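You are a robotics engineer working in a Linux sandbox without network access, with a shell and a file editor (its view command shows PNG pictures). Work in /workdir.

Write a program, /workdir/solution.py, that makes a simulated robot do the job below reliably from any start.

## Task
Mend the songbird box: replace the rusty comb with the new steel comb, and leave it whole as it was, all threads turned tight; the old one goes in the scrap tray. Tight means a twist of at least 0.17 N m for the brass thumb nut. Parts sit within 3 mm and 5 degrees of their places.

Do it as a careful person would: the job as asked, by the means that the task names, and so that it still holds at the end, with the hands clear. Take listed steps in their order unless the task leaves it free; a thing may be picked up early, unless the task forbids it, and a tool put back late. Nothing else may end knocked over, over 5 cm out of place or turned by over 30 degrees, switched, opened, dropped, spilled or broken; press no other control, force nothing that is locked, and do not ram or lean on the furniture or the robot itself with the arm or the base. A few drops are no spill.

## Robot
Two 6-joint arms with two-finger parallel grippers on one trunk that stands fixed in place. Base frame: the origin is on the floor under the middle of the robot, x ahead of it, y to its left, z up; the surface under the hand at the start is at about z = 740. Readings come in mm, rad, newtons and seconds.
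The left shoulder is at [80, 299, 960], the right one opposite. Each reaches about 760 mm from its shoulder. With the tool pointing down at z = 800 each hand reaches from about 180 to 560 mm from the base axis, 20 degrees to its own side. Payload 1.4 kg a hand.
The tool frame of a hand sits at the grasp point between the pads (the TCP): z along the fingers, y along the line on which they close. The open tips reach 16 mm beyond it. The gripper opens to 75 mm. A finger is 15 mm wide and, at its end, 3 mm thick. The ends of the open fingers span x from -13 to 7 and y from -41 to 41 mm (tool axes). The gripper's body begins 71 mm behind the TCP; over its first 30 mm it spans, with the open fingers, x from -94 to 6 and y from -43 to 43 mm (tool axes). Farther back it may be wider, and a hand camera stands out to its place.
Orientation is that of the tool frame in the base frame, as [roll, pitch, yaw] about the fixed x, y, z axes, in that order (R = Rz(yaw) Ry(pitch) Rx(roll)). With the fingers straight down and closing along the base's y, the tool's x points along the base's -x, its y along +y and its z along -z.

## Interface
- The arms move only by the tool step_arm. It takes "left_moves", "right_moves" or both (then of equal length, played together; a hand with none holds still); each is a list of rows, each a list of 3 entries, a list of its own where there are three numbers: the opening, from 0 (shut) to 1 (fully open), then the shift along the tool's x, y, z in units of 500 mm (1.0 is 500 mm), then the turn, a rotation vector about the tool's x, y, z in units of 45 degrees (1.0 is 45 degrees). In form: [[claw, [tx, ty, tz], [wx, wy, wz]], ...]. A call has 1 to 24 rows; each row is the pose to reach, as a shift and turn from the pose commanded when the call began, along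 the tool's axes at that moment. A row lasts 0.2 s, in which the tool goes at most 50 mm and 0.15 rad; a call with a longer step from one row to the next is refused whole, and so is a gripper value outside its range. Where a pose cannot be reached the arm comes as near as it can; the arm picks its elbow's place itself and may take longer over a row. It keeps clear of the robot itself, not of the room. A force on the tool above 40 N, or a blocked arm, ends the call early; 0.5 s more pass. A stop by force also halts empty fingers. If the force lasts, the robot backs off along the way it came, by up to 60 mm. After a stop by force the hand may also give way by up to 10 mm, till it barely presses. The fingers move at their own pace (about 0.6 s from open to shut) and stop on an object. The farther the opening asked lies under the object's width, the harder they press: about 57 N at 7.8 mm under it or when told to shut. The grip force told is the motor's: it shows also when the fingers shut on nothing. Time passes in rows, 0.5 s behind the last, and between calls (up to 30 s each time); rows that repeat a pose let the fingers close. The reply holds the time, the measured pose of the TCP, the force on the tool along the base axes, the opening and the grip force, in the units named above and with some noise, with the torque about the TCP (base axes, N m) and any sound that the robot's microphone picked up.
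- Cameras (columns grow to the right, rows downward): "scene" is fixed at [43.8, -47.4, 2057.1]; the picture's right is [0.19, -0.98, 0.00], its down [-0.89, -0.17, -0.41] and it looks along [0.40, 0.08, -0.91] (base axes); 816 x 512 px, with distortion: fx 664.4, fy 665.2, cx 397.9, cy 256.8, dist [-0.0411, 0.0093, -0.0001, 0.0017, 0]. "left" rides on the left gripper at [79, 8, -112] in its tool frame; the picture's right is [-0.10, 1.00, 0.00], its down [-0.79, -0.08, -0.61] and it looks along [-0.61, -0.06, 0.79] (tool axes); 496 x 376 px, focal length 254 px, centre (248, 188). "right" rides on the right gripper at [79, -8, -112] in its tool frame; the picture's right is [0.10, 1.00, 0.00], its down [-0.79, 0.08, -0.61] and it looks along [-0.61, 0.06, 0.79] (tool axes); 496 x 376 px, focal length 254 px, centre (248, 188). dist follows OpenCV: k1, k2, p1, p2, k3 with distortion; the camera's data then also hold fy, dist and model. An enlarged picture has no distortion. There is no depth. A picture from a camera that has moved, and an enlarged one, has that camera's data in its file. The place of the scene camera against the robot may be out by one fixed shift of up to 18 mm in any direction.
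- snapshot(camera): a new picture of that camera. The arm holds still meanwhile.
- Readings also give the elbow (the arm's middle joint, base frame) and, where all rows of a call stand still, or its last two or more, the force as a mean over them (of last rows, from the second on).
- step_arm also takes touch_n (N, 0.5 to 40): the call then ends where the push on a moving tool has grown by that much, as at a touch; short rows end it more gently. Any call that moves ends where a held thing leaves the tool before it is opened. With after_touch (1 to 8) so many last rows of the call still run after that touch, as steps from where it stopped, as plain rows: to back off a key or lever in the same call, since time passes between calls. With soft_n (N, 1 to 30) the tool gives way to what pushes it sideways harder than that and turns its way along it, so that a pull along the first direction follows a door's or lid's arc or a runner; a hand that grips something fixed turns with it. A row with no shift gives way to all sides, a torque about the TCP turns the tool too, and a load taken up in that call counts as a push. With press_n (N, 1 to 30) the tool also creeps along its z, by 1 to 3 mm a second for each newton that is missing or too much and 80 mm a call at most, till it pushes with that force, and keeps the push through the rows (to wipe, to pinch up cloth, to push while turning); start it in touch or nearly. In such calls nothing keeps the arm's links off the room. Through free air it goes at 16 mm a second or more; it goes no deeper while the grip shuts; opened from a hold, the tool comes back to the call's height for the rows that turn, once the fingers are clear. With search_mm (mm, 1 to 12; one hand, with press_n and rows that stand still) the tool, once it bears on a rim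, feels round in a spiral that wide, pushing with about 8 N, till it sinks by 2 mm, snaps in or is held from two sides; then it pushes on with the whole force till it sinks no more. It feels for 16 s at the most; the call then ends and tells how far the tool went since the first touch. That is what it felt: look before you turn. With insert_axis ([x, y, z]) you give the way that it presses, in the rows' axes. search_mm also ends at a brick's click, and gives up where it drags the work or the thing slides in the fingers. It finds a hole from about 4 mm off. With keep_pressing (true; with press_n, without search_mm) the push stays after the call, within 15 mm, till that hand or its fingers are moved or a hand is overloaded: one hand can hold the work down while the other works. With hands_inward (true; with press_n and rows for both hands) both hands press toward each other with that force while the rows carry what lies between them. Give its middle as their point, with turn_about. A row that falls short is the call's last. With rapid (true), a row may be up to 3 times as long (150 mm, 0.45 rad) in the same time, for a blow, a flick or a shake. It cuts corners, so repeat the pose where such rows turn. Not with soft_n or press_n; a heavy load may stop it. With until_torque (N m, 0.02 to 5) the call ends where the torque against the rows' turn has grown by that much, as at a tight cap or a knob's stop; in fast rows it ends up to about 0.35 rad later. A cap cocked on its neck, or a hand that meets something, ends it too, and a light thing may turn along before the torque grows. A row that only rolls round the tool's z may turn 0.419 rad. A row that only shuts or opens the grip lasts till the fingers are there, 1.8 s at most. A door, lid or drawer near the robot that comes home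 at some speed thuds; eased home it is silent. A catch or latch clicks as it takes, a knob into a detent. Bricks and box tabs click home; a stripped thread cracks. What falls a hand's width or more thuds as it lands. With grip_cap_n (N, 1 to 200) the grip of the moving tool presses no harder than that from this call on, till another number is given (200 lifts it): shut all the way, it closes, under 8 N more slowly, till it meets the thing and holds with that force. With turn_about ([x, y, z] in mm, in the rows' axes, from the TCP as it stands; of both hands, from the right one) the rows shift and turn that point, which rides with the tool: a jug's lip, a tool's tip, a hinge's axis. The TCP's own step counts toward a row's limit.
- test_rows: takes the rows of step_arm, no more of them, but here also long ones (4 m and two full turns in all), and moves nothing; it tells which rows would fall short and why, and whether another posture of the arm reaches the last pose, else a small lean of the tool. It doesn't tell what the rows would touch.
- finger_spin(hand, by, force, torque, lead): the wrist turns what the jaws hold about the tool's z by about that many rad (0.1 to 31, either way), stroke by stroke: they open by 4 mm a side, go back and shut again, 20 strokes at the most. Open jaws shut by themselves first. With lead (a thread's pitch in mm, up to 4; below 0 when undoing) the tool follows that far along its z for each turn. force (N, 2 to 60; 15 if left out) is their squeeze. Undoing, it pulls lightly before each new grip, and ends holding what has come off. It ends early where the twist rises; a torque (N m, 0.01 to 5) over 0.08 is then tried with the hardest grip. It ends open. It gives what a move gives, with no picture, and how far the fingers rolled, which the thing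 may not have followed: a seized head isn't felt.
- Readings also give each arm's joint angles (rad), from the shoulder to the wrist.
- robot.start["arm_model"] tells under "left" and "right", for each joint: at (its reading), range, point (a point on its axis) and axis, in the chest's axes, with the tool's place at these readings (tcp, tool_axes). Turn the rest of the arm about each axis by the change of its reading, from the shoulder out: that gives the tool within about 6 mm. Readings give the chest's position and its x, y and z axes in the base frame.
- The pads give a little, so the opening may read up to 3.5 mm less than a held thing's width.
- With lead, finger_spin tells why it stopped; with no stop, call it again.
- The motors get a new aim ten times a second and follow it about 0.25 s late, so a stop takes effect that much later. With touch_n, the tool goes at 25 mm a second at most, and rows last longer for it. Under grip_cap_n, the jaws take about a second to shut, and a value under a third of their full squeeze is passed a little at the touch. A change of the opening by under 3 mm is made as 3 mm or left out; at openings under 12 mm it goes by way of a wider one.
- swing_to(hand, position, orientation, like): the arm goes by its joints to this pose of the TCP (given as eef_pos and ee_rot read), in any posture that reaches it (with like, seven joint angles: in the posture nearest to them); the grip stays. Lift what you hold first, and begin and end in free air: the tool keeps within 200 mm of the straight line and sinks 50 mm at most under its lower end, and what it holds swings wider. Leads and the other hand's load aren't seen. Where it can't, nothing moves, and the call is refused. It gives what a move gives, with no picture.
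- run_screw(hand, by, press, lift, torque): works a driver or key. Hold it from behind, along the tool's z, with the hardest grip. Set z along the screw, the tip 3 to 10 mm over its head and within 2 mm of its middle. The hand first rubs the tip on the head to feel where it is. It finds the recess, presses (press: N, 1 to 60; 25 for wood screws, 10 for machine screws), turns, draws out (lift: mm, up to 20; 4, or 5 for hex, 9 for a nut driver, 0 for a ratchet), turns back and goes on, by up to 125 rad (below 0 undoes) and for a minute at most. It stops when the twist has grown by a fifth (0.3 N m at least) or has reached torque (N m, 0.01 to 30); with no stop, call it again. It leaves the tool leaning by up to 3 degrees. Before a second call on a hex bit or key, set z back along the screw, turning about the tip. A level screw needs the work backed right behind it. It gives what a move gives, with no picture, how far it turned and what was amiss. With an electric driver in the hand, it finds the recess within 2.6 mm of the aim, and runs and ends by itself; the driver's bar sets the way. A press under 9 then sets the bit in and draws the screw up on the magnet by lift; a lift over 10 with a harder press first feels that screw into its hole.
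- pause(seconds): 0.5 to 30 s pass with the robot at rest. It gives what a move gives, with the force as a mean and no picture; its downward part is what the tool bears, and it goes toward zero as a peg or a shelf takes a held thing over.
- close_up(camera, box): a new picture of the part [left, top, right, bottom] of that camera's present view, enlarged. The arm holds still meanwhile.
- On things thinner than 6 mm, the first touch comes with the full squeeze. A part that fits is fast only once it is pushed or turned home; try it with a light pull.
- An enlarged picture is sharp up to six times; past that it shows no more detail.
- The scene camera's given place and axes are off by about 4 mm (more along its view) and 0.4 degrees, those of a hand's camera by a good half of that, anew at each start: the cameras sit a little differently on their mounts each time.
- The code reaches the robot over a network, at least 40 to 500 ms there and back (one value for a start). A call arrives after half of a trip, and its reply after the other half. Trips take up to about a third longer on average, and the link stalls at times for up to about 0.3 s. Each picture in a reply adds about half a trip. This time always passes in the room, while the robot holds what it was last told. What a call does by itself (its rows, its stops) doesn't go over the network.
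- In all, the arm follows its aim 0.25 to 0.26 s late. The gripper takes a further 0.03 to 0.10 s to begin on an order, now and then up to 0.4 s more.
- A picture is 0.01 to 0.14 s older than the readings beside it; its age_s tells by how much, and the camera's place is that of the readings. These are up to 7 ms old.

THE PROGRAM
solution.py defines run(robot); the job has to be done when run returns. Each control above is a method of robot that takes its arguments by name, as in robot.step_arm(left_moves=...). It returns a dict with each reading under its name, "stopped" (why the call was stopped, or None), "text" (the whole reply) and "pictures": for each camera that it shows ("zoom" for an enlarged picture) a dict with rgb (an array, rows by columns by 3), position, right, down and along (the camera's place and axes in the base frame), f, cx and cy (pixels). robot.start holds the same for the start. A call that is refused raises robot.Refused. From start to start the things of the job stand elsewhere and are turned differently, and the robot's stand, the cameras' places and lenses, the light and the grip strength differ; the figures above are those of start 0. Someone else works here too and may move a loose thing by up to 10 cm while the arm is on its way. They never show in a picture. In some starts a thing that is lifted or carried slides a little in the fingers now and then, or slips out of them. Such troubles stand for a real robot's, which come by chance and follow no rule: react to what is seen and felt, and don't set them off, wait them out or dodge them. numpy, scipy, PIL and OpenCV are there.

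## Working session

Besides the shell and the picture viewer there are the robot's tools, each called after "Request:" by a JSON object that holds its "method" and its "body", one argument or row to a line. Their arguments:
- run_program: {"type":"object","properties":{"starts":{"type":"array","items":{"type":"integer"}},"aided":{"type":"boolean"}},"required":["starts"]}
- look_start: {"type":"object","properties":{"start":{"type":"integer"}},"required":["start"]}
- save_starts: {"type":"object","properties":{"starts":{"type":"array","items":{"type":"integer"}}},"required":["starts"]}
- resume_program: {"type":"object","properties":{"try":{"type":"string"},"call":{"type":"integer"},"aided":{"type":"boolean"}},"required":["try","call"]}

Start 0 reads:
t: 0.0
left_eef_pos: [271.2, 286.2, 1018.6]
left_ee_rot: [3.142, -0.003, -3.142]
left_contact_force: [0.1, 0.1, -0.5]
left_ft_torque: [0.03, 0.01, 0.04]
left_gripper_width: 75.1
left_finger_force: 0.0
left_joint angles: [0.052, -0.051, 0.0, 1.721, 1.475, 1.571, 0.052]
left_elbow: [67.0, 300.0, 1223.9]
right_eef_pos: [398.5, -301.7, 883.1]
right_ee_rot: [-3.138, 0.0, 3.14]
right_contact_force: [0.8, -0.1, -0.3]
right_ft_torque: [-0.02, 0.01, -0.01]
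right_gripper_width: 75.1
right_finger_force: 0.0
right_joint angles: [-0.003, 0.475, 0.0, 1.623, 1.044, 1.574, -0.002]
right_elbow: [200.8, -300.0, 1195.1]
chest position: [-0.0, 0.2, 959.9]
chest axes: [[1.0, 0.0, 0.0], [0.0, 1.0, 0.0], [0.0, 0.0, 1.0]]
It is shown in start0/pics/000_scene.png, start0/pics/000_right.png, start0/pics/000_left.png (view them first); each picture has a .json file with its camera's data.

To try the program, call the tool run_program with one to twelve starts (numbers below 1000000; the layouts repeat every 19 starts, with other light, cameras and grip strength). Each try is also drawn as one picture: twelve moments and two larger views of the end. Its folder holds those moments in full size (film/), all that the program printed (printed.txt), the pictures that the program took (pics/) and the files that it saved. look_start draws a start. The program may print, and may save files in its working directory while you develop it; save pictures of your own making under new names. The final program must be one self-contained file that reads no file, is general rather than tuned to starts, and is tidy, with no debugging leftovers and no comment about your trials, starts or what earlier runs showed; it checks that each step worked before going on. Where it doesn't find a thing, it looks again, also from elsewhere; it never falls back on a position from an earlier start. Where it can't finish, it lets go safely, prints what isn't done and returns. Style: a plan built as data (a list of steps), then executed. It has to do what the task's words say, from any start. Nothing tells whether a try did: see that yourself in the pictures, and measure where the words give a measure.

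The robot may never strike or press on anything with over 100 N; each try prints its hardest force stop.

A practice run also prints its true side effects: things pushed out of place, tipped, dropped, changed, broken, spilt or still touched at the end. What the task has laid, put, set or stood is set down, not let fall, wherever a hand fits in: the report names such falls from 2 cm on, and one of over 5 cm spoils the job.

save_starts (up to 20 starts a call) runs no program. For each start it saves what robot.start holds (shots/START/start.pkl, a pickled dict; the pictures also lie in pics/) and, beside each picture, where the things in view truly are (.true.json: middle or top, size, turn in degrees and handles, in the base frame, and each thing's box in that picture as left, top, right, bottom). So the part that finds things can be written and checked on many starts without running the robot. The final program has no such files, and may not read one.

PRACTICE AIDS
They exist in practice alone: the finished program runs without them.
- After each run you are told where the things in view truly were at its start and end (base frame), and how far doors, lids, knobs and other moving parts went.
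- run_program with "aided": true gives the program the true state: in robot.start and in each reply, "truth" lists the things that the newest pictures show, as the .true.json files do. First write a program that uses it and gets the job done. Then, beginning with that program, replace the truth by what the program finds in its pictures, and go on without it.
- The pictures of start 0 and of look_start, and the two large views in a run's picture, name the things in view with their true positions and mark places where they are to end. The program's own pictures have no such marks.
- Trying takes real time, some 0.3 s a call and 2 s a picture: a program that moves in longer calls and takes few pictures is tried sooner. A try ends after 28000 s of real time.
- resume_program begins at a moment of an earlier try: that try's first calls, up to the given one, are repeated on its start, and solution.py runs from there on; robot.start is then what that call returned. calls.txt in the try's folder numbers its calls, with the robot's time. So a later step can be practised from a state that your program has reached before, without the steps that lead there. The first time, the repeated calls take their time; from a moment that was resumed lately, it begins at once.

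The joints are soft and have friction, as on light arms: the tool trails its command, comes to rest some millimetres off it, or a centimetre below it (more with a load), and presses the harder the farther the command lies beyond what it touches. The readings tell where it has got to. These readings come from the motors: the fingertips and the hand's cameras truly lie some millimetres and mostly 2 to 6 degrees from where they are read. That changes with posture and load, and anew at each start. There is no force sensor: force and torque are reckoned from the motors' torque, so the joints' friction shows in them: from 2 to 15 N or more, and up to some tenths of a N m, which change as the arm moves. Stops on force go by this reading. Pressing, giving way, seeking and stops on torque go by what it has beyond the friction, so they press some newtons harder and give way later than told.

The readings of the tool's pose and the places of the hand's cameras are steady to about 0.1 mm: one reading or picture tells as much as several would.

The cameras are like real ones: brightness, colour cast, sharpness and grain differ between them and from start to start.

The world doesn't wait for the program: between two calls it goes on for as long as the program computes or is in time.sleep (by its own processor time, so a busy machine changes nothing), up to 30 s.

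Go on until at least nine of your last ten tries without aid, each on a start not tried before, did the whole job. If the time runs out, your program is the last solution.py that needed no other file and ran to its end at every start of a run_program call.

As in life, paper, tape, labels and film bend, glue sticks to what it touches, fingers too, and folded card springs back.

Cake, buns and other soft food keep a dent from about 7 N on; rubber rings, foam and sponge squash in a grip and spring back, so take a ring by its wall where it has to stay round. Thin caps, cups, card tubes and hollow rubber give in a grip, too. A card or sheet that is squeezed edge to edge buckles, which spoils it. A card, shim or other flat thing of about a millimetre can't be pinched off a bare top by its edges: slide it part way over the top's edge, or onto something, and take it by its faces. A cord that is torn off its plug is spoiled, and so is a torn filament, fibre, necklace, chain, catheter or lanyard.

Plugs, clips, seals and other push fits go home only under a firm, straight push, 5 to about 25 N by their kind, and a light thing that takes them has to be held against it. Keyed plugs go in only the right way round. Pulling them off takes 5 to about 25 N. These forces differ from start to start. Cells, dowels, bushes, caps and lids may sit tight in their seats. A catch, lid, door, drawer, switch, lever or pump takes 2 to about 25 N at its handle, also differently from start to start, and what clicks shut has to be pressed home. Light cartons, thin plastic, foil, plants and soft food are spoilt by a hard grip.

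```bash
cd /workdir; ls -laR . | head -50; cat start0/pics/*.json; nproc; free -g; python3 -c "import cv2, numpy, scipy; print(cv2.__version__, numpy.__version__, scipy.__version__)"
```

```text
.:
total 16
drwxr-xr-x  4 agent agent 4096 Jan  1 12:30 .
drwxr-xr-x 22 root  root  4096 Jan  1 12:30 ..
drwxr-xr-x  2 agent agent 4096 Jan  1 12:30 pics
drwxr-xr-x  3 agent agent 4096 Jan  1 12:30 start0

./pics:
total 8
drwxr-xr-x 2 agent agent 4096 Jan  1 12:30 .
drwxr-xr-x 4 agent agent 4096 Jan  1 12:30 ..

./start0:
total 12
drwxr-xr-x 3 agent agent 4096 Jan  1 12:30 .
drwxr-xr-x 4 agent agent 4096 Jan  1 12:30 ..
drwxr-xr-x 2 agent agent 4096 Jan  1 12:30 pics

./start0/pics:
total 1068
drwxr-xr-x 2 agent agent   4096 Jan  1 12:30 .
drwxr-xr-x 3 agent agent   4096 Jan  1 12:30 ..
-rw-r--r-- 1 agent agent    197 Jan  1  1970 000_left.json
-rw-r--r-- 1 agent agent 253484 Jan  1  1970 000_left.png
-rw-r--r-- 1 agent agent    195 Jan  1  1970 000_right.json
-rw-r--r-- 1 agent agent 240888 Jan  1  1970 000_right.png
-rw-r--r-- 1 agent agent    274 Jan  1  1970 000_scene.json
-rw-r--r-- 1 agent agent 576891 Jan  1  1970 000_scene.png
{"position": [192.3, 294.8, 1129.7], "right": [0.0973, 0.9953, -0.0005], "down": [0.7896, -0.077, 0.6088], "along": [0.6058, -0.0597, -0.7934], "f": 253.8, "cx": 248.0, "cy": 188.0, "age_s": 0.028}{"position": [320.2, -309.7, 995.8], "right": [-0.0973, 0.9952, -0.0033], "down": [0.7871, 0.079, 0.6117], "along": [0.6091, 0.057, -0.7911], "f": 253.8, "cx": 248.0, "cy": 188.0, "age_s": 0.027}{"position": [43.8, -47.4, 2057.1], "right": [0.1915, -0.9815, 0.0], "down": [-0.8942, -0.1745, -0.4123], "along": [0.4046, 0.0789, -0.9111], "f": 664.4, "cx": 397.9, "cy": 256.8, "fy": 665.2, "dist": [-0.0411, 0.0093, -0.0001, 0.0017, 0], "model": "radial", "age_s":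 0.045}2
               total        used        free      shared  buff/cache   available
Mem:               3           0           3           0           0           3
Swap:              0           0           0
4.12.0 2.3.5 1.16.1
```

View /workdir/start0/pics/000_scene.png

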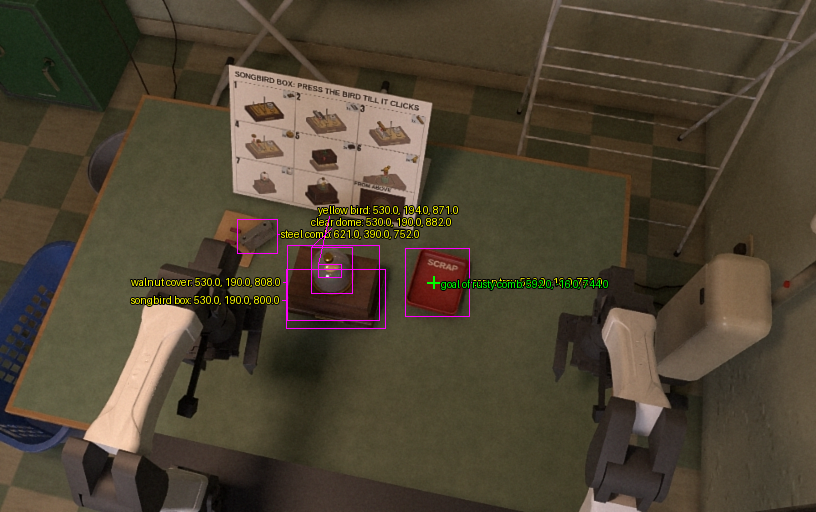

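View /workdir/start0/pics/000_right.png

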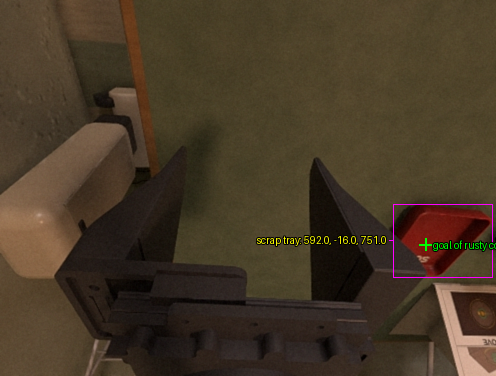

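View /workdir/start0/pics/000_left.png

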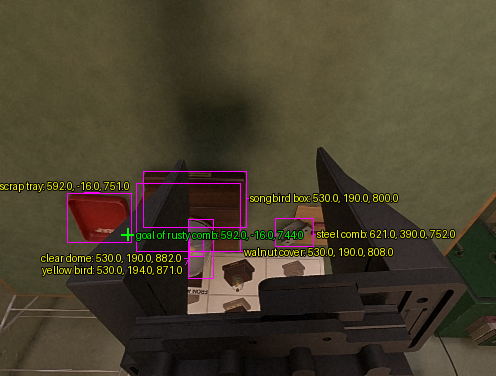

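Request:
{"method": "save_starts", "body": {
  "starts": [0,1,2,3,4,5,6,7,8,9,10,11,12,13,14,15,16,17,18]
}}

```text
shots/0: start.pkl, pics/000_scene.true.json, pics/000_right.true.json, pics/000_left.true.json
shots/1: start.pkl, pics/000_scene.true.json, pics/000_right.true.json, pics/000_left.true.json
shots/2: start.pkl, pics/000_scene.true.json, pics/000_right.true.json, pics/000_left.true.json
shots/3: start.pkl, pics/000_scene.true.json, pics/000_right.true.json, pics/000_left.true.json
shots/4: start.pkl, pics/000_scene.true.json, pics/000_right.true.json, pics/000_left.true.json
shots/5: start.pkl, pics/000_scene.true.json, pics/000_right.true.json, pics/000_left.true.json
shots/6: start.pkl, pics/000_scene.true.json, pics/000_right.true.json, pics/000_left.true.json
shots/7: start.pkl, pics/000_scene.true.json, pics/000_right.true.json, pics/000_left.true.json
shots/8: start.pkl, pics/000_scene.true.json, pics/000_right.true.json, pics/000_left.true.json
shots/9: start.pkl, pics/000_scene.true.json, pics/000_right.true.json, pics/000_left.true.json
shots/10: start.pkl, pics/000_scene.true.json, pics/000_right.true.json, pics/000_left.true.json
shots/11: start.pkl, pics/000_scene.true.json, pics/000_right.true.json, pics/000_left.true.json
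shots/12: start.pkl, pics/000_scene.true.json, pics/000_right.true.json, pics/000_left.true.json
shots/13: start.pkl, pics/000_scene.true.json, pics/000_right.true.json, pics/000_left.true.json
shots/14: start.pkl, pics/000_scene.true.json, pics/000_right.true.json, pics/000_left.true.json
shots/15: start.pkl, pics/000_scene.true.json, pics/000_right.true.json, pics/000_left.true.json
shots/16: start.pkl, pics/000_scene.true.json, pics/000_right.true.json, pics/000_left.true.json
shots/17: start.pkl, pics/000_scene.true.json, pics/000_right.true.json, pics/000_left.true.json
shots/18: start.pkl, pics/000_scene.true.json, pics/000_right.true.json, pics/000_left.true.json
```

```bash
cd /workdir; cat > solution.py <<'EOF'
def run(robot):
    print(robot.start.keys())
    print({k:v for k,v in robot.start.items() if k not in ('pictures',)})
    for box in ([225,60,440,235],[228,75,330,160],[290,85,392,170],[340,95,442,180],[228,130,330,215],[290,140,392,225],[335,145,437,230],[270,220,400,335],[205,195,300,270]):
        r = robot.close_up(camera="scene", box=box)
        print(r['text'])
EOF
```

```text
(no output)
```

Request:
{"method": "run_program", "body": {
  "starts": [0],
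  "aided": true
}}

```text
start 0: the program ran to its end; ended at 3 s after 9 calls; force stops 0; side effects: none; picture: runs/002_start0/film.png
truly, at the start (base frame, mm): songbird box middle [530.0, 190.0, 800.0], turned -90.0 degrees; steel comb middle [621.0, 390.0, 752.0], turned -130.0 degrees; walnut cover middle [530.0, 190.0, 808.0], turned -90.0 degrees; clear dome middle [530.0, 190.0, 882.0], turned -90.0 degrees; yellow bird middle [530.0, 194.0, 871.0], turned -90.0 degrees; scrap tray top [592.0, -16.0, 744.0], turned -95.0 degrees; scrap tray middle [592.0, -16.0, 751.0], turned -95.0 degrees
truly, at the end (base frame, mm): songbird box middle [530.0, 190.0, 800.0], turned -90.0 degrees; steel comb middle [621.0, 390.0, 752.0], turned -130.0 degrees; walnut cover middle [530.0, 190.0, 808.0], turned -90.0 degrees; clear dome middle [530.0, 190.0, 882.0], turned -90.0 degrees; yellow bird middle [530.0, 194.0, 871.0], turned -90.0 degrees; scrap tray top [592.0, -16.0, 744.0], turned -95.0 degrees; scrap tray middle [592.0, -16.0, 751.0], turned -95.0 degrees
808.0], 'size': [164.0, 106.0, 84.0], 'yaw': -90.0, 'tilt': 0, 'foot_top_z': [766.0, 850.0]}, {'name': 'clear dome', 'centre': [530.0, 190.0, 882.0], 'size': [76.0, 76.0, 96.0], 'yaw': -90.0, 'tilt': 0, 'foot_top_z': [834.0, 930.0]}, {'name': 'yellow bird', 'centre': [530.0, 194.0, 871.0], 'size': [42.0, 19.0, 41.0], 'yaw': -90.0, 'tilt': 0, 'foot_top_z': [851.0, 892.0]}, {'name': 'scrap tray', 'top': [592.0, -16.0, 744.0], 'size': [100.0, 120.0], 'yaw': -95.0}, {'name': 'scrap tray', 'centre': [592.0, -16.0, 751.0], 'size': [110.0, 130.0, 22.0], 'yaw': -95.0, 'tilt': 0, 'foot_top_z': [740.0, 762.0]}], 'arm_model': {'left': {'at': [0.05306, -0.05044, 0.00017, 1.72142, 1.47428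, 1.56992, 0.05253], 'range': [[-2.58309, 3.01942], [-1.53589, 2.05949], [0.0, 0.0], [0.03491, 3.05433], [-1.53589, 1.53589], [0.03491, 3.10669], [-2.05949, 2.05949]], 'point': [[60.0, 300.0, -40.9], [80.0, 298.9, 0.0], [80.0, 298.9, 0.0], [66.7, 299.6, 263.7], [316.1, 286.4, 298.8], [355.3, 284.3, 224.7], [315.7, 286.4, 189.5]], 'axis': [[0.0, 0.0, -1.0], [0.053, 0.9986, 0.0], [0.0, 0.0, 0.0], [0.053, 0.9986, 0.0], [0.053, 0.9986, 0.0], [0.9986, -0.053, -0.0038], [0.0039, 0.0006, 1.0]], 'slides': [False, False, False, False, False, False, False], 'tcp': [271.2, 286.3, 58.7], 'tool_axes': [[-1.0, 0.0005, 0.0038], [0.0005, 1.0, -0.0006], [-0.0039, -0.0006, -1.0]]}, 'right': {'at': [-0.00297, 0.47456, 0.0, 1.62298, 1.04406, 1.57464, -0.00175], 'range': [[-2.58309, 3.01942], [-1.53589, 2.05949], [0.0, 0.0], [0.03491, 3.05433], [-1.53589, 1.53589], [0.03491, 3.10669], [-2.05949, 2.05949]], 'point': [[60.0, -300.0, -40.9], [80.0, -300.0, 0.0], [80.0, -300.0, 0.0], [200.7, -300.4, 234.8], [442.6, -301.1, 163.5], [482.1, -301.3, 89.5], [442.6, -301.3, 54.2]], 'axis': [[0.0, 0.0, 1.0], [0.003, 1.0, 0.0], [0.0, 0.0, 0.0], [0.003, 1.0, 0.0], [0.003, 1.0, 0.0], [-1.0, 0.003, 0.0001], [-0.0001, -0.0039, -1.0]], 'slides': [False, False, False, False, False, False, False], 'tcp': [398.6, -301.7, -76.8], 'tool_axes': [[-1.0, 0.0012, 0.0001], [0.0012, 1.0, -0.0039], [-0.0001, -0.0039, -1.0]]}}}
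2.90 times; it has an f, cx and cy of its own
5.94 times; it has an f, cx and cy of its own
5.96 times; it has an f, cx and cy of its own
5.98 times; it has an f, cx and cy of its own
5.97 times; it has an f, cx and cy of its own
5.98 times; it has an f, cx and cy of its own
5.99 times; it has an f, cx and cy of its own
4.43 times; it has an f, cx and cy of its own
6.78 times; it has an f, cx and cy of its own
```

```bash
cd /workdir; ls -R runs | head -50; cat runs/002_start0/printed.txt | head -c 5000; cat runs/002_start0/calls.txt; cat shots/0/pics/000_scene.true.json
```

```text
runs:
002_start0

runs/002_start0:
calls.txt
film
film.png
pics
printed.txt
solution.py

runs/002_start0/film:
00_0s.png
01_0s.png
02_0s.png
03_0s.png
04_0s.png
05_0s.png
06_3s.png
07_3s.png
08_3s.png
09_3s.png
10_3s.png
11_3s.png

runs/002_start0/pics:
000_left.json
000_left.png
000_right.json
000_right.png
000_scene.json
000_scene.png
001_zoom.json
001_zoom.png
002_zoom.json
002_zoom.png
003_zoom.json
003_zoom.png
004_zoom.json
004_zoom.png
005_zoom.json
005_zoom.png
006_zoom.json
006_zoom.png
007_zoom.json
007_zoom.png
008_zoom.json
008_zoom.png
009_zoom.json
009_zoom.png
dict_keys(['stopped', 'text', 't', 'left_eef_pos', 'left_ee_rot', 'left_contact_force', 'left_ft_torque', 'left_gripper_width', 'left_finger_force', 'left_joint angles', 'left_elbow', 'right_eef_pos', 'right_ee_rot', 'right_contact_force', 'right_ft_torque', 'right_gripper_width', 'right_finger_force', 'right_joint angles', 'right_elbow', 'chest position', 'chest axes', 'truth', 'pictures', 'arm_model'])
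{'stopped': None, 'text': 't: 0.0\nleft_eef_pos: [271.2, 286.2, 1018.6]\nleft_ee_rot: [3.142, -0.003, -3.142]\nleft_contact_force: [0.1, 0.1, -0.5]\nleft_ft_torque: [0.03, 0.01, 0.04]\nleft_gripper_width: 75.1\nleft_finger_force: 0.0\nleft_joint angles: [0.052, -0.051, 0.0, 1.721, 1.475, 1.571, 0.052]\nleft_elbow: [67.0, 300.0, 1223.9]\nright_eef_pos: [398.5, -301.7, 883.1]\nright_ee_rot: [-3.138, 0.0, 3.14]\nright_contact_force: [0.8, -0.1, -0.3]\nright_ft_torque: [-0.02, 0.01, -0.01]\nright_gripper_width: 75.1\nright_finger_force: 0.0\nright_joint angles: [-0.003, 0.475, 0.0, 1.623, 1.044, 1.574, -0.002]\nright_elbow: [200.8, -300.0, 1195.1]\nchest position: [-0.0, 0.2, 959.9]\nchest axes: [[1.0, 0.0, 0.0], [0.0, 1.0, 0.0], [0.0, 0.0, 1.0]]', 't': 0.0, 'left_eef_pos': [271.2, 286.2, 1018.6], 'left_ee_rot': [3.142, -0.003, -3.142], 'left_contact_force': [0.1, 0.1, -0.5], 'left_ft_torque': [0.03, 0.01, 0.04], 'left_gripper_width': 75.1, 'left_finger_force': 0.0, 'left_joint angles': [0.052, -0.051, 0.0, 1.721, 1.475, 1.571, 0.052], 'left_elbow': [67.0, 300.0, 1223.9], 'right_eef_pos': [398.5, -301.7, 883.1], 'right_ee_rot': [-3.138, 0.0, 3.14], 'right_contact_force': [0.8, -0.1, -0.3], 'right_ft_torque': [-0.02, 0.01, -0.01], 'right_gripper_width': 75.1, 'right_finger_force': 0.0, 'right_joint angles': [-0.003, 0.475, 0.0, 1.623, 1.044, 1.574, -0.002], 'right_elbow': [200.8, -300.0, 1195.1], 'chest position': [-0.0, 0.2, 959.9], 'chest axes': [[1.0, 0.0, 0.0], [0.0, 1.0, 0.0], [0.0, 0.0, 1.0]], 'truth': [{'name': 'songbird box', 'centre': [530.0, 190.0, 800.0], 'size': [186.0, 128.0, 121.0], 'yaw': -90.0, 'tilt': 0, 'foot_top_z': [740.0, 861.0]}, {'name': 'steel comb', 'centre': [621.0, 390.0, 752.0], 'size': [41.0, 78.0, 13.0], 'yaw': -130.0, 'tilt': 0, 'foot_top_z': [746.0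, 759.0]}, {'name': 'walnut cover', 'centre': [530.0, 190.0, 808.0], 'size': [164.0, 106.0, 84.0], 'yaw': -90.0, 'tilt': 0, 'foot_top_z': [766.0, 850.0]}, {'name': 'clear dome', 'centre': [530.0, 190.0, 882.0], 'size': [76.0, 76.0, 96.0], 'yaw': -90.0, 'tilt': 0, 'foot_top_z': [834.0, 930.0]}, {'name': 'yellow bird', 'centre': [530.0, 194.0, 871.0], 'size': [42.0, 19.0, 41.0], 'yaw': -90.0, 'tilt': 0, 'foot_top_z': [851.0, 892.0]}, {'name': 'scrap tray', 'top': [592.0, -16.0, 744.0], 'size': [100.0, 120.0], 'yaw': -95.0}, {'name': 'scrap tray', 'centre': [592.0, -16.0, 751.0], 'size': [110.0, 130.0, 22.0], 'yaw': -95.0, 'tilt': 0, 'foot_top_z': [740.0, 762.0]}], 'arm_model': {'left': {'at': [0.05306, -0.05044, 0.00017, 1.72142, 1.47428, 1.56992, 0.05253], 'range': [[-2.58309, 3.01942], [-1.53589, 2.05949], [0.0, 0.0], [0.03491, 3.05433], [-1.53589, 1.53589], [0.03491, 3.10669], [-2.05949, 2.05949]], 'point': [[60.0, 300.0, -40.9], [80.0, 298.9, 0.0], [80.0, 298.9, 0.0], [66.7, 299.6, 263.7], [316.1, 286.4, 298.8], [355.3, 284.3, 224.7], [315.7, 286.4, 189.5]], 'axis': [[0.0, 0.0, -1.0], [0.053, 0.9986, 0.0], [0.0, 0.0, 0.0], [0.053, 0.9986, 0.0], [0.053, 0.9986, 0.0], [0.9986, -0.053, -0.0038], [0.0039, 0.0006, 1.0]], 'slides': [False, False, False, False, False, False, False], 'tcp': [271.2, 286.3, 58.7], 'tool_axes': [[-1.0, 0.0005, 0.0038], [0.0005, 1.0, -0.0006], [-0.0039, -0.0006, -1.0]]}, 'right': {'at': [-0.00297, 0.47456, 0.0, 1.62298, 1.04406, 1.57464, -0.00175], 'range': [[-2.58309, 3.01942], [-1.53589, 2.05949], [0.0, 0.0], [0.03491, 3.05433], [-1.53589, 1.53589], [0.03491, 3.10669], [-2.05949, 2.05949]], 'point': [[60.0, -300.0, -40.9], [80.0, -300.0, 0.0], [80.0, -300.0, 0.0], [200.7, -300.4, 234.8], [442.6, -301.1, 163.5], [482.1, -301.3, 89.5], [442.6, -301.3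, 54.2]], 'axis': [[0.0, 0.0, 1.0], [0.003, 1.0, 0.0], [0.0, 0.0, 0.0], [0.003, 1.0, 0.0], [0.003, 1.0, 0.0], [-1.0, 0.003, 0.0001], [-0.0001, -0.0039, -1.0]], 'slides': [False, False, False, False, False, False, False], 'tcp': [398.6, -301.7, -76.8], 'tool_axes': [[-1.0, 0.0012, 0.0001], [0.0012, 1.0, -0.0039], [-0.0001, -0.0039, -1.0]]}}}
2.90 times; it has an f, cx and cy of its own
5.94 times; it has an f, cx and cy of its own
5.96 times; it has an f, cx and cy of its own
5.98 times; it has an f, cx and cy of its own
5.97 times; it has an f, cx and cy of its own
5.98 times; it has an f, cx and cy of its own
5.99 times; it has an f, cx and cy of its own
4.43 times; it has an f, cx and cy of its own
6.78 times; it has an f, cx and cy of its own
1 0.1 s close_up
2 0.4 s close_up
3 0.7 s close_up
4 1.0 s close_up
5 1.2 s close_up
6 1.5 s close_up
7 1.8 s close_up
8 2.1 s close_up
9 2.4 s close_up
{"time_s": 0.0, "things": [{"name": "songbird box", "centre": [530.0, 190.0, 800.0], "size": [186.0, 128.0, 121.0], "yaw": -90.0, "tilt": 0, "foot_top_z": [740.0, 861.0], "box": [286, 269, 385, 328]}, {"name": "steel comb", "centre": [621.0, 390.0, 752.0], "size": [41.0, 78.0, 13.0], "yaw": -130.0, "tilt": 0, "foot_top_z": [746.0, 759.0], "box": [237, 219, 277, 253]}, {"name": "walnut cover", "centre": [530.0, 190.0, 808.0], "size": [164.0, 106.0, 84.0], "yaw": -90.0, "tilt": 0, "foot_top_z": [766.0, 850.0], "box": [287, 245, 379, 320]}, {"name": "clear dome", "centre": [530.0, 190.0, 882.0], "size": [76.0, 76.0, 96.0], "yaw": -90.0, "tilt": 0, "foot_top_z": [834.0, 930.0], "box": [311, 247, 352, 293]}, {"name": "yellow bird", "centre": [530.0, 194.0, 871.0], "size": [42.0, 19.0, 41.0], "yaw": -90.0, "tilt": 0, "foot_top_z": [851.0, 892.0], "box": [318, 264, 341, 277]}, {"name":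 "scrap tray", "top": [592.0, -16.0, 744.0], "size": [100.0, 120.0], "yaw": -95.0}, {"name": "scrap tray", "centre": [592.0, -16.0, 751.0], "size": [110.0, 130.0, 22.0], "yaw": -95.0, "tilt": 0, "foot_top_z": [740.0, 762.0], "box": [405, 248, 469, 316]}]}
```

View /workdir/runs/002_start0/pics/001_zoom.png

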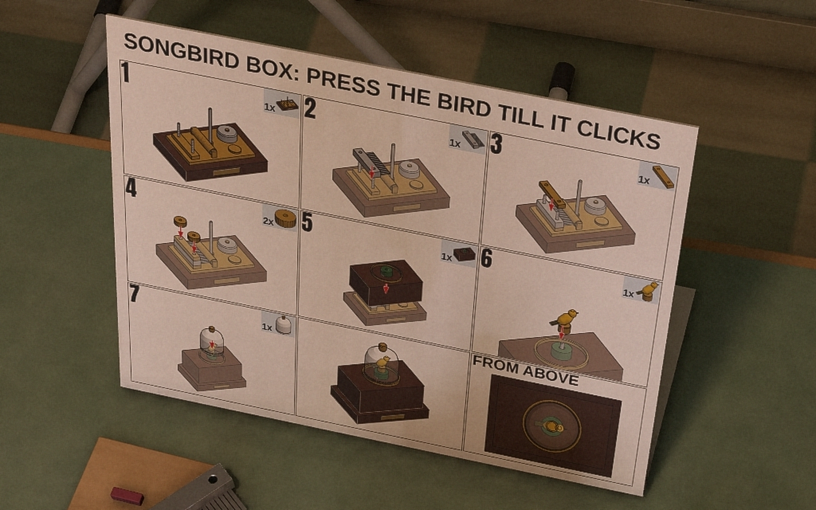

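View /workdir/runs/002_start0/pics/002_zoom.png

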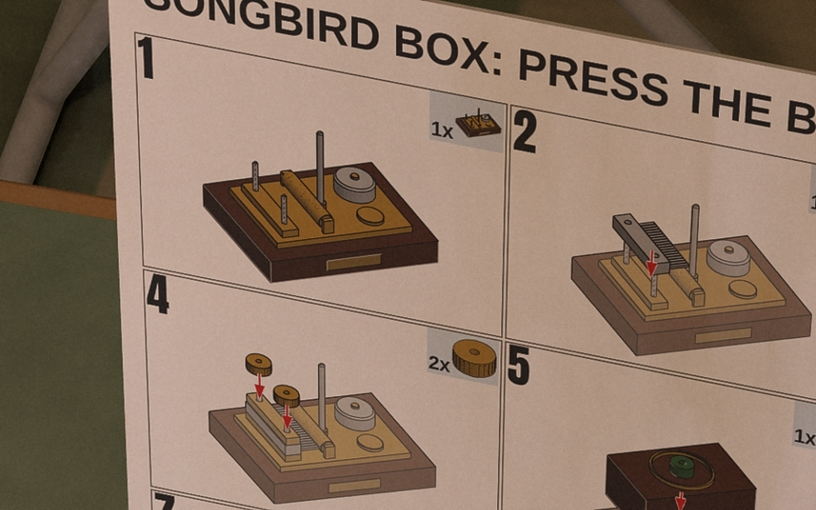

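View /workdir/runs/002_start0/pics/003_zoom.png

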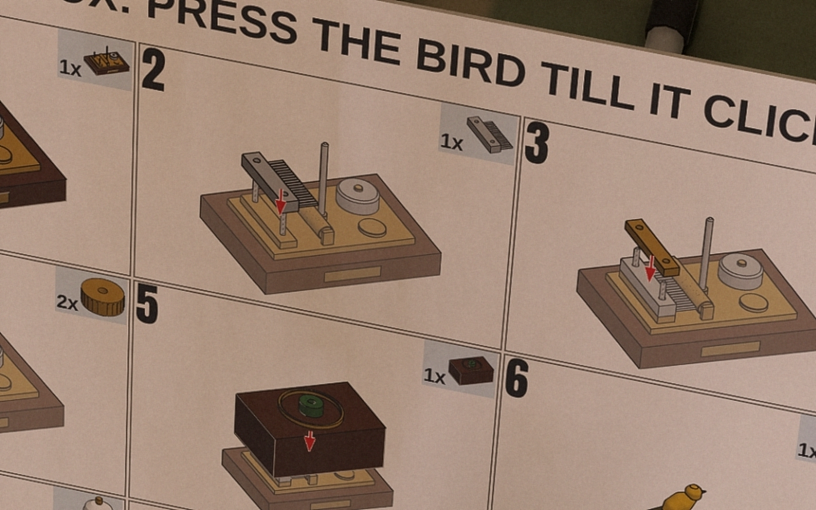

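View /workdir/runs/002_start0/pics/004_zoom.png

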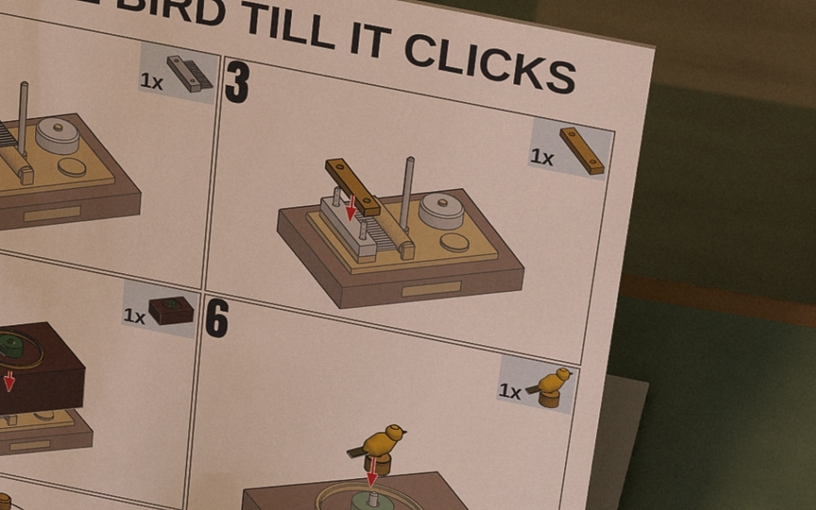

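View /workdir/runs/002_start0/pics/005_zoom.png

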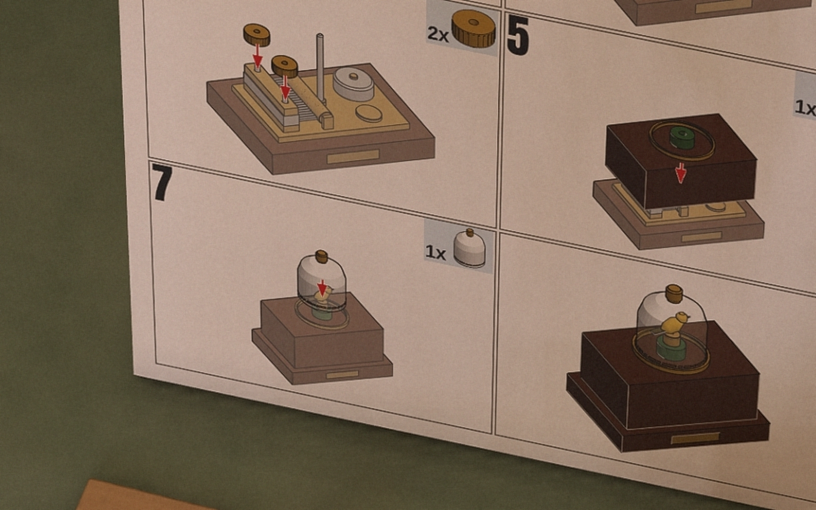

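View /workdir/runs/002_start0/pics/006_zoom.png

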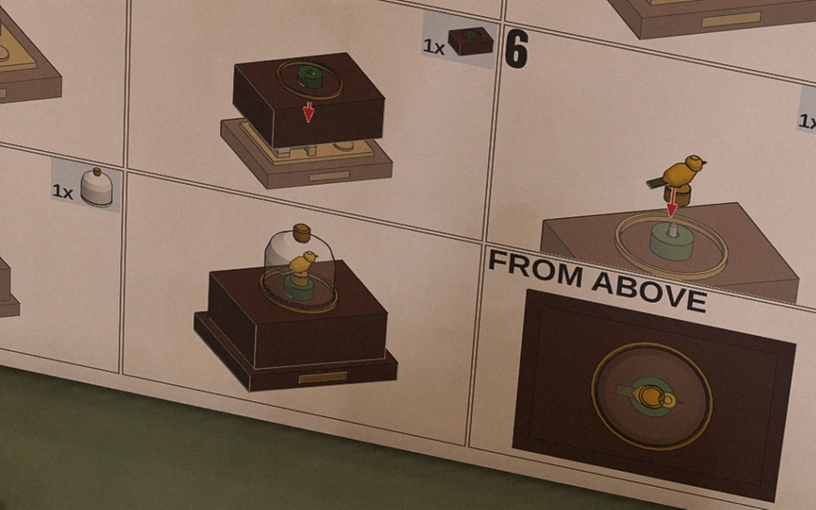

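View /workdir/runs/002_start0/pics/007_zoom.png

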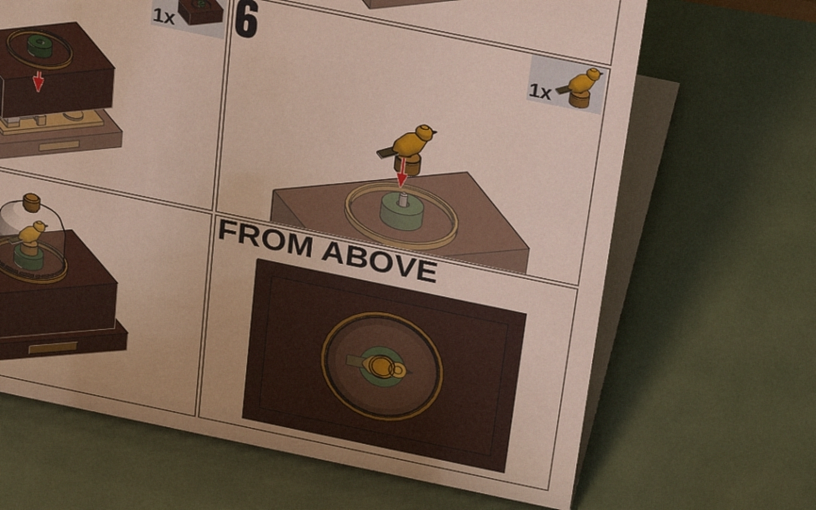

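View /workdir/runs/002_start0/pics/008_zoom.png

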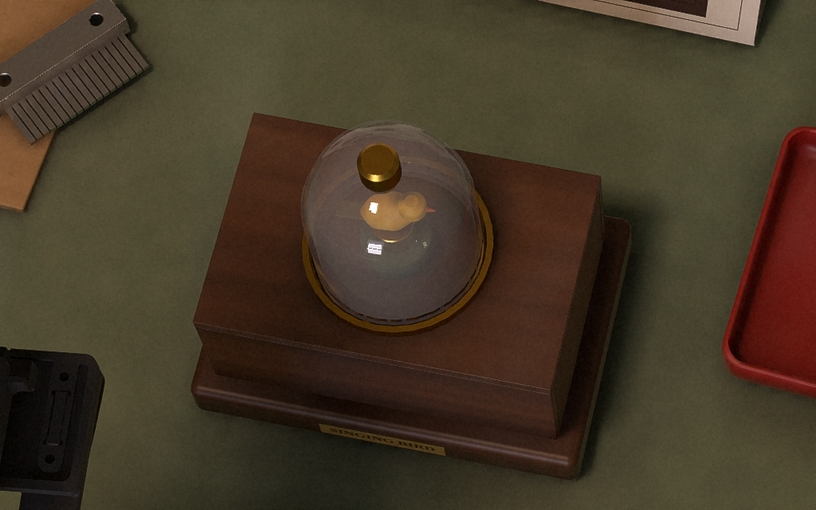

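View /workdir/runs/002_start0/pics/009_zoom.png

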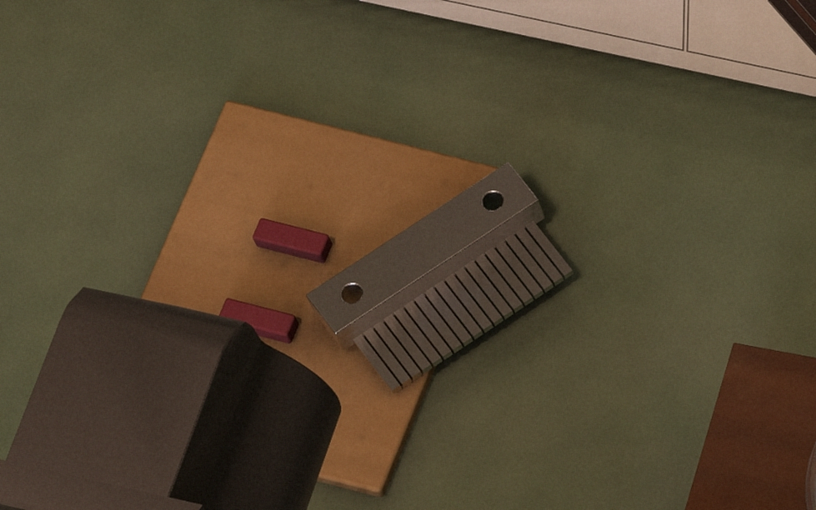

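```bash
cd /workdir; cat > mont.py <<'EOF'
import sys, cv2, numpy as np
def mont(files, out, cols=3, w=None):
    ims=[cv2.imread(f) if isinstance(f,str) else f for f in files]
    if w: ims=[cv2.resize(i,(w,int(i.shape[0]*w/i.shape[1])),interpolation=cv2.INTER_AREA if i.shape[1]>w else cv2.INTER_CUBIC) for i in ims]
    H=max(i.shape[0] for i in ims); W=max(i.shape[1] for i in ims)
    rows=(len(ims)+cols-1)//cols
    M=np.zeros((rows*H,cols*W,3),np.uint8)
    for k,i in enumerate(ims):
        r,c=divmod(k,cols); M[r*H:r*H+i.shape[0],c*W:c*W+i.shape[1]]=i
        lab=files[k].split('/')[-1][:-4] if isinstance(files[k],str) else str(k)
        cv2.putText(M,lab,(c*W+3,r*H+14),0,0.45,(0,255,255),1)
    cv2.imwrite(out,M)
if __name__=='__main__':
    mont(sys.argv[4:],sys.argv[1],int(sys.argv[2]),int(sys.argv[3]) or None)
EOF
mkdir -p v
python3 - <<'EOF'
import json,pickle,numpy as np,cv2
from mont import mont
ims=[]
for s in range(19):
    t=json.load(open(f'shots/{s}/pics/000_scene.true.json'))
    d=pickle.load(open(f'shots/{s}/start.pkl','rb'))
    print(s, 'L',d['left_eef_pos'],'R',d['right_eef_pos'],'chest',d['chest position'], 'cam',np.round(d['pictures']['scene']['position']), d['pictures']['scene']['f'], d['pictures']['scene']['rgb'].shape)
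    print('   ', '; '.join(f"{x['name']} {x.get('centre')} {x['size']} {x['yaw']}" for x in t['things'] if 'centre' in x))
    ims.append(d['pictures']['scene']['rgb'][:,:,::-1].copy())
mont(ims[:9],'v/a.png',3,640); mont(ims[9:],'v/b.png',3,640)
EOF
```

```text
0 L [271.2, 286.2, 1018.6] R [398.5, -301.7, 883.1] chest [-0.0, 0.2, 959.9] cam [  44.  -47. 2057.] 664.4 (512, 816, 3)
    songbird box [530.0, 190.0, 800.0] [186.0, 128.0, 121.0] -90.0; steel comb [621.0, 390.0, 752.0] [41.0, 78.0, 13.0] -130.0; walnut cover [530.0, 190.0, 808.0] [164.0, 106.0, 84.0] -90.0; clear dome [530.0, 190.0, 882.0] [76.0, 76.0, 96.0] -90.0; yellow bird [530.0, 194.0, 871.0] [42.0, 19.0, 41.0] -90.0; scrap tray [592.0, -16.0, 751.0] [110.0, 130.0, 22.0] -95.0
1 L [215.9, 505.7, 1017.8] R [398.2, -297.9, 883.6] chest [0.1, 0.2, 960.1] cam [ 169.  314. 2129.] 664.4 (512, 816, 3)
    songbird box [530.0, 140.0, 800.0] [186.0, 128.0, 121.0] -90.0; steel comb [655.0, 306.0, 746.0] [41.0, 78.0, 13.0] 74.0; walnut cover [530.0, 140.0, 808.0] [164.0, 106.0, 84.0] -90.0; clear dome [530.0, 140.0, 882.0] [76.0, 76.0, 96.0] -90.0; yellow bird [530.0, 144.0, 871.0] [42.0, 19.0, 41.0] -90.0; scrap tray [610.0, -45.0, 751.0] [110.0, 130.0, 22.0] -93.0
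2 L [215.6, 504.4, 1017.5] R [266.2, -59.7, 1018.8] chest [0.1, 0.0, 960.0] cam [ 198.  250. 1736.] 664.4 (512, 816, 3)
    songbird box [530.0, 140.0, 800.0] [186.0, 128.0, 121.0] -90.0; steel comb [617.0, 384.0, 754.0] [41.0, 78.0, 13.0] -50.0; walnut cover [530.0, 140.0, 808.0] [164.0, 106.0, 84.0] -90.0; clear dome [530.0, 140.0, 882.0] [76.0, 76.0, 96.0] -90.0; yellow bird [530.0, 144.0, 871.0] [42.0, 19.0, 41.0] -90.0; scrap tray [602.0, -69.0, 751.0] [110.0, 130.0, 22.0] -101.0
3 L [213.3, 501.5, 1018.0] R [399.0, -298.4, 883.3] chest [0.0, 0.1, 959.9] cam [ 155.   78. 1792.] 639.3 (512, 816, 3)
    songbird box [530.0, 140.0, 800.0] [186.0, 128.0, 121.0] -90.0; steel comb [631.0, 363.0, 752.0] [41.0, 78.0, 13.0] 15.0; walnut cover [530.0, 140.0, 808.0] [164.0, 106.0, 84.0] -90.0; clear dome [530.0, 140.0, 882.0] [76.0, 76.0, 96.0] -90.0; yellow bird [530.0, 144.0, 871.0] [42.0, 19.0, 41.0] -90.0; scrap tray [604.0, -71.0, 751.0] [110.0, 130.0, 22.0] -71.0
4 L [285.2, 309.7, 1018.7] R [398.0, -299.5, 883.3] chest [0.0, 0.1, 959.9] cam [-104.  658. 1153.] 664.4 (512, 816, 3)
    songbird box [480.0, 190.0, 800.0] [186.0, 128.0, 121.0] -90.0; steel comb [519.0, 401.0, 752.0] [41.0, 78.0, 13.0] 47.0; walnut cover [480.0, 190.0, 808.0] [164.0, 106.0, 84.0] -90.0; clear dome [480.0, 190.0, 882.0] [76.0, 76.0, 96.0] -90.0; yellow bird [480.0, 194.0, 871.0] [42.0, 19.0, 41.0] -90.0; scrap tray [565.0, -21.0, 751.0] [110.0, 130.0, 22.0] -86.0; spares board [553.0, 435.0, 746.0] [100.0, 120.0, 13.0] -61.0
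5 L [308.1, 350.0, 1019.3] R [395.0, -301.4, 883.1] chest [-0.1, -0.1, 960.0] cam [ 324.  770. 1419.] 598.4 (512, 816, 3)
    songbird box [480.0, 190.0, 800.0] [186.0, 128.0, 121.0] -90.0; steel comb [610.0, 407.0, 752.0] [41.0, 78.0, 13.0] -10.0; walnut cover [480.0, 190.0, 808.0] [164.0, 106.0, 84.0] -90.0; clear dome [480.0, 190.0, 882.0] [76.0, 76.0, 96.0] -90.0; yellow bird [480.0, 194.0, 871.0] [42.0, 19.0, 41.0] -90.0; scrap tray [551.0, -12.0, 751.0] [110.0, 130.0, 22.0] -86.0; spares board [572.0, 435.0, 746.0] [100.0, 120.0, 13.0] -102.0
6 L [326.2, 297.5, 1018.6] R [398.0, -298.2, 883.3] chest [-0.0, 0.0, 960.1] cam [ 198.  123. 1684.] 664.4 (512, 816, 3)
    songbird box [530.0, 140.0, 800.0] [186.0, 128.0, 121.0] -90.0; steel comb [581.0, 341.0, 752.0] [41.0, 78.0, 13.0] 143.0; walnut cover [530.0, 140.0, 808.0] [164.0, 106.0, 84.0] -90.0; clear dome [530.0, 140.0, 882.0] [76.0, 76.0, 96.0] -90.0; yellow bird [530.0, 144.0, 871.0] [42.0, 19.0, 41.0] -90.0; scrap tray [623.0, -35.0, 751.0] [110.0, 130.0, 22.0] -90.0; spares board [617.0, 374.0, 746.0] [100.0, 120.0, 13.0] -98.0
7 L [324.0, 227.5, 1019.1] R [266.4, -58.3, 1018.7] chest [-0.0, 0.0, 960.0] cam [ 313.   47. 1687.] 664.4 (512, 816, 3)
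    songbird box [530.0, 140.0, 800.0] [186.0, 128.0, 121.0] -90.0; steel comb [611.0, 379.0, 752.0] [41.0, 78.0, 13.0] -68.0; walnut cover [530.0, 140.0, 808.0] [164.0, 106.0, 84.0] -90.0; clear dome [530.0, 140.0, 882.0] [76.0, 76.0, 96.0] -90.0; yellow bird [530.0, 144.0, 871.0] [42.0, 19.0, 41.0] -90.0; scrap tray [586.0, -66.0, 751.0] [110.0, 130.0, 22.0] -97.0
8 L [320.2, 232.5, 1018.9] R [267.0, -53.2, 1018.7] chest [-0.0, -0.1, 960.0] cam [ 294.  774. 1343.] 660.6 (512, 816, 3)
    songbird box [530.0, 140.0, 800.0] [186.0, 128.0, 121.0] -90.0; steel comb [635.0, 339.0, 750.0] [41.0, 78.0, 13.0] -130.0; walnut cover [530.0, 140.0, 808.0] [164.0, 106.0, 84.0] -90.0; clear dome [530.0, 140.0, 882.0] [76.0, 76.0, 96.0] -90.0; yellow bird [530.0, 144.0, 871.0] [42.0, 19.0, 41.0] -90.0; spares board [601.0, 400.0, 746.0] [100.0, 120.0, 13.0] -77.0; scrap tray [605.0, -65.0, 751.0] [110.0, 130.0, 22.0] -96.0
9 L [296.2, 317.6, 1019.4] R [397.7, -302.0, 883.0] chest [0.2, -0.0, 959.9] cam [ 192.  178. 1790.] 664.4 (512, 816, 3)
    songbird box [480.0, 240.0, 800.0] [186.0, 128.0, 121.0] -90.0; steel comb [636.0, 504.0, 752.0] [41.0, 78.0, 13.0] 59.0; walnut cover [480.0, 240.0, 808.0] [164.0, 106.0, 84.0] -90.0; clear dome [480.0, 240.0, 882.0] [76.0, 76.0, 96.0] -90.0; yellow bird [480.0, 244.0, 871.0] [42.0, 19.0, 41.0] -90.0; scrap tray [567.0, 57.0, 751.0] [110.0, 130.0, 22.0] -102.0; spares board [587.0, 465.0, 746.0] [100.0, 120.0, 13.0] -114.0
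10 L [322.4, 227.1, 1018.7] R [397.4, -297.9, 883.5] chest [-0.0, -0.0, 960.0] cam [ 231.  947. 1590.] 664.4 (512, 816, 3)
    songbird box [530.0, 140.0, 800.0] [186.0, 128.0, 121.0] -90.0; steel comb [597.0, 347.0, 756.0] [41.0, 78.0, 13.0] 83.0; walnut cover [530.0, 140.0, 808.0] [164.0, 106.0, 84.0] -90.0; clear dome [530.0, 140.0, 882.0] [76.0, 76.0, 96.0] -90.0; yellow bird [530.0, 144.0, 871.0] [42.0, 19.0, 41.0] -90.0; scrap tray [601.0, -75.0, 751.0] [110.0, 130.0, 22.0] -95.0; spares board [617.0, 362.0, 746.0] [100.0, 120.0, 13.0] -95.0
11 L [287.9, 270.0, 1019.2] R [270.0, -44.1, 1016.8] chest [-0.2, 0.1, 960.0] cam [ 124.  -34. 1975.] 664.4 (512, 816, 3)
    songbird box [530.0, 190.0, 800.0] [186.0, 128.0, 121.0] -90.0; steel comb [642.0, 402.0, 758.0] [41.0, 78.0, 13.0] 101.0; walnut cover [530.0, 190.0, 808.0] [164.0, 106.0, 84.0] -90.0; clear dome [530.0, 190.0, 882.0] [76.0, 76.0, 96.0] -90.0; yellow bird [530.0, 194.0, 871.0] [42.0, 19.0, 41.0] -90.0; scrap tray [593.0, -24.0, 751.0] [110.0, 130.0, 22.0] -99.0
12 L [259.9, 297.5, 1018.9] R [398.4, -300.8, 883.1] chest [0.2, -0.1, 959.9] cam [ 229.  143. 1789.] 664.4 (512, 816, 3)
    songbird box [480.0, 240.0, 800.0] [186.0, 128.0, 121.0] -90.0; steel comb [583.0, 485.0, 752.0] [41.0, 78.0, 13.0] 157.0; walnut cover [480.0, 240.0, 808.0] [164.0, 106.0, 84.0] -90.0; clear dome [480.0, 240.0, 882.0] [76.0, 76.0, 96.0] -90.0; yellow bird [480.0, 244.0, 871.0] [42.0, 19.0, 41.0] -90.0; scrap tray [557.0, 21.0, 751.0] [110.0, 130.0, 22.0] -79.0; spares board [527.0, 449.0, 746.0] [100.0, 120.0, 13.0] -104.0
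13 L [322.5, 226.8, 1019.1] R [264.3, -67.5, 1019.0] chest [-0.1, 0.0, 959.9] cam [ 221.  -17. 1673.] 566.6 (512, 816, 3)
    songbird box [530.0, 140.0, 800.0] [186.0, 128.0, 121.0] -90.0; steel comb [576.0, 364.0, 756.0] [41.0, 78.0, 13.0] -18.0; walnut cover [530.0, 140.0, 808.0] [164.0, 106.0, 84.0] -90.0; clear dome [530.0, 140.0, 882.0] [76.0, 76.0, 96.0] -90.0; yellow bird [530.0, 144.0, 871.0] [42.0, 19.0, 41.0] -90.0; spares board [615.0, 370.0, 746.0] [100.0, 120.0, 13.0] -98.0; scrap tray [605.0, -73.0, 751.0] [110.0, 130.0, 22.0] -76.0
14 L [284.2, 274.5, 1018.8] R [395.3, -301.6, 883.2] chest [-0.0, 0.1, 960.0] cam [ 201.  785. 1420.] 589.1 (512, 816, 3)
    songbird box [530.0, 190.0, 800.0] [186.0, 128.0, 121.0] -90.0; steel comb [595.0, 500.0, 752.0] [41.0, 78.0, 13.0] -114.0; walnut cover [530.0, 190.0, 808.0] [164.0, 106.0, 84.0] -90.0; clear dome [530.0, 190.0, 882.0] [76.0, 76.0, 96.0] -90.0; yellow bird [530.0, 194.0, 871.0] [42.0, 19.0, 41.0] -90.0; scrap tray [607.0, 1.0, 751.0] [110.0, 130.0, 22.0] -90.0
15 L [315.4, 238.4, 1018.9] R [398.5, -299.6, 883.1] chest [0.0, 0.0, 959.9] cam [ 314.   28. 1754.] 664.4 (512, 816, 3)
    songbird box [530.0, 190.0, 800.0] [186.0, 128.0, 121.0] -90.0; steel comb [579.0, 433.0, 756.0] [41.0, 78.0, 13.0] 45.0; walnut cover [530.0, 190.0, 808.0] [164.0, 106.0, 84.0] -90.0; clear dome [530.0, 190.0, 882.0] [76.0, 76.0, 96.0] -90.0; yellow bird [530.0, 194.0, 871.0] [42.0, 19.0, 41.0] -90.0; scrap tray [622.0, 15.0, 751.0] [110.0, 130.0, 22.0] -93.0
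16 L [276.5, 283.2, 1018.6] R [397.8, -299.5, 883.4] chest [0.0, -0.1, 960.0] cam [  22.  920. 1644.] 664.4 (512, 816, 3)
    songbird box [480.0, 190.0, 800.0] [186.0, 128.0, 121.0] -90.0; steel comb [531.0, 407.0, 757.0] [41.0, 78.0, 13.0] -36.0; walnut cover [480.0, 190.0, 808.0] [164.0, 106.0, 84.0] -90.0; clear dome [480.0, 190.0, 882.0] [76.0, 76.0, 96.0] -90.0; yellow bird [480.0, 194.0, 871.0] [42.0, 19.0, 41.0] -90.0; scrap tray [546.0, -18.0, 751.0] [110.0, 130.0, 22.0] -80.0; spares board [569.0, 423.0, 746.0] [100.0, 120.0, 13.0] -99.0
17 L [315.5, 234.0, 1018.1] R [399.2, -300.5, 886.7] chest [0.0, -0.0, 960.0] cam [ 233.  -86. 1745.] 563.6 (512, 816, 3)
    songbird box [530.0, 190.0, 800.0] [186.0, 128.0, 121.0] -90.0; steel comb [682.0, 463.0, 749.0] [41.0, 78.0, 13.0] 78.0; walnut cover [530.0, 190.0, 808.0] [164.0, 106.0, 84.0] -90.0; clear dome [530.0, 190.0, 882.0] [76.0, 76.0, 96.0] -90.0; yellow bird [530.0, 194.0, 871.0] [42.0, 19.0, 41.0] -90.0; scrap tray [608.0, -25.0, 751.0] [110.0, 130.0, 22.0] -90.0; spares board [586.0, 442.0, 746.0] [100.0, 120.0, 13.0] -55.0
18 L [297.4, 260.3, 1019.2] R [399.7, -301.7, 882.9] chest [0.1, -0.0, 959.9] cam [  96.   24. 2049.] 664.4 (512, 816, 3)
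    songbird box [530.0, 190.0, 800.0] [186.0, 128.0, 121.0] -90.0; steel comb [592.0, 410.0, 758.0] [41.0, 78.0, 13.0] 157.0; walnut cover [530.0, 190.0, 808.0] [164.0, 106.0, 84.0] -90.0; clear dome [530.0, 190.0, 882.0] [76.0, 76.0, 96.0] -90.0; yellow bird [530.0, 194.0, 871.0] [42.0, 19.0, 41.0] -90.0; scrap tray [615.0, -23.0, 751.0] [110.0, 130.0, 22.0] -87.0
```

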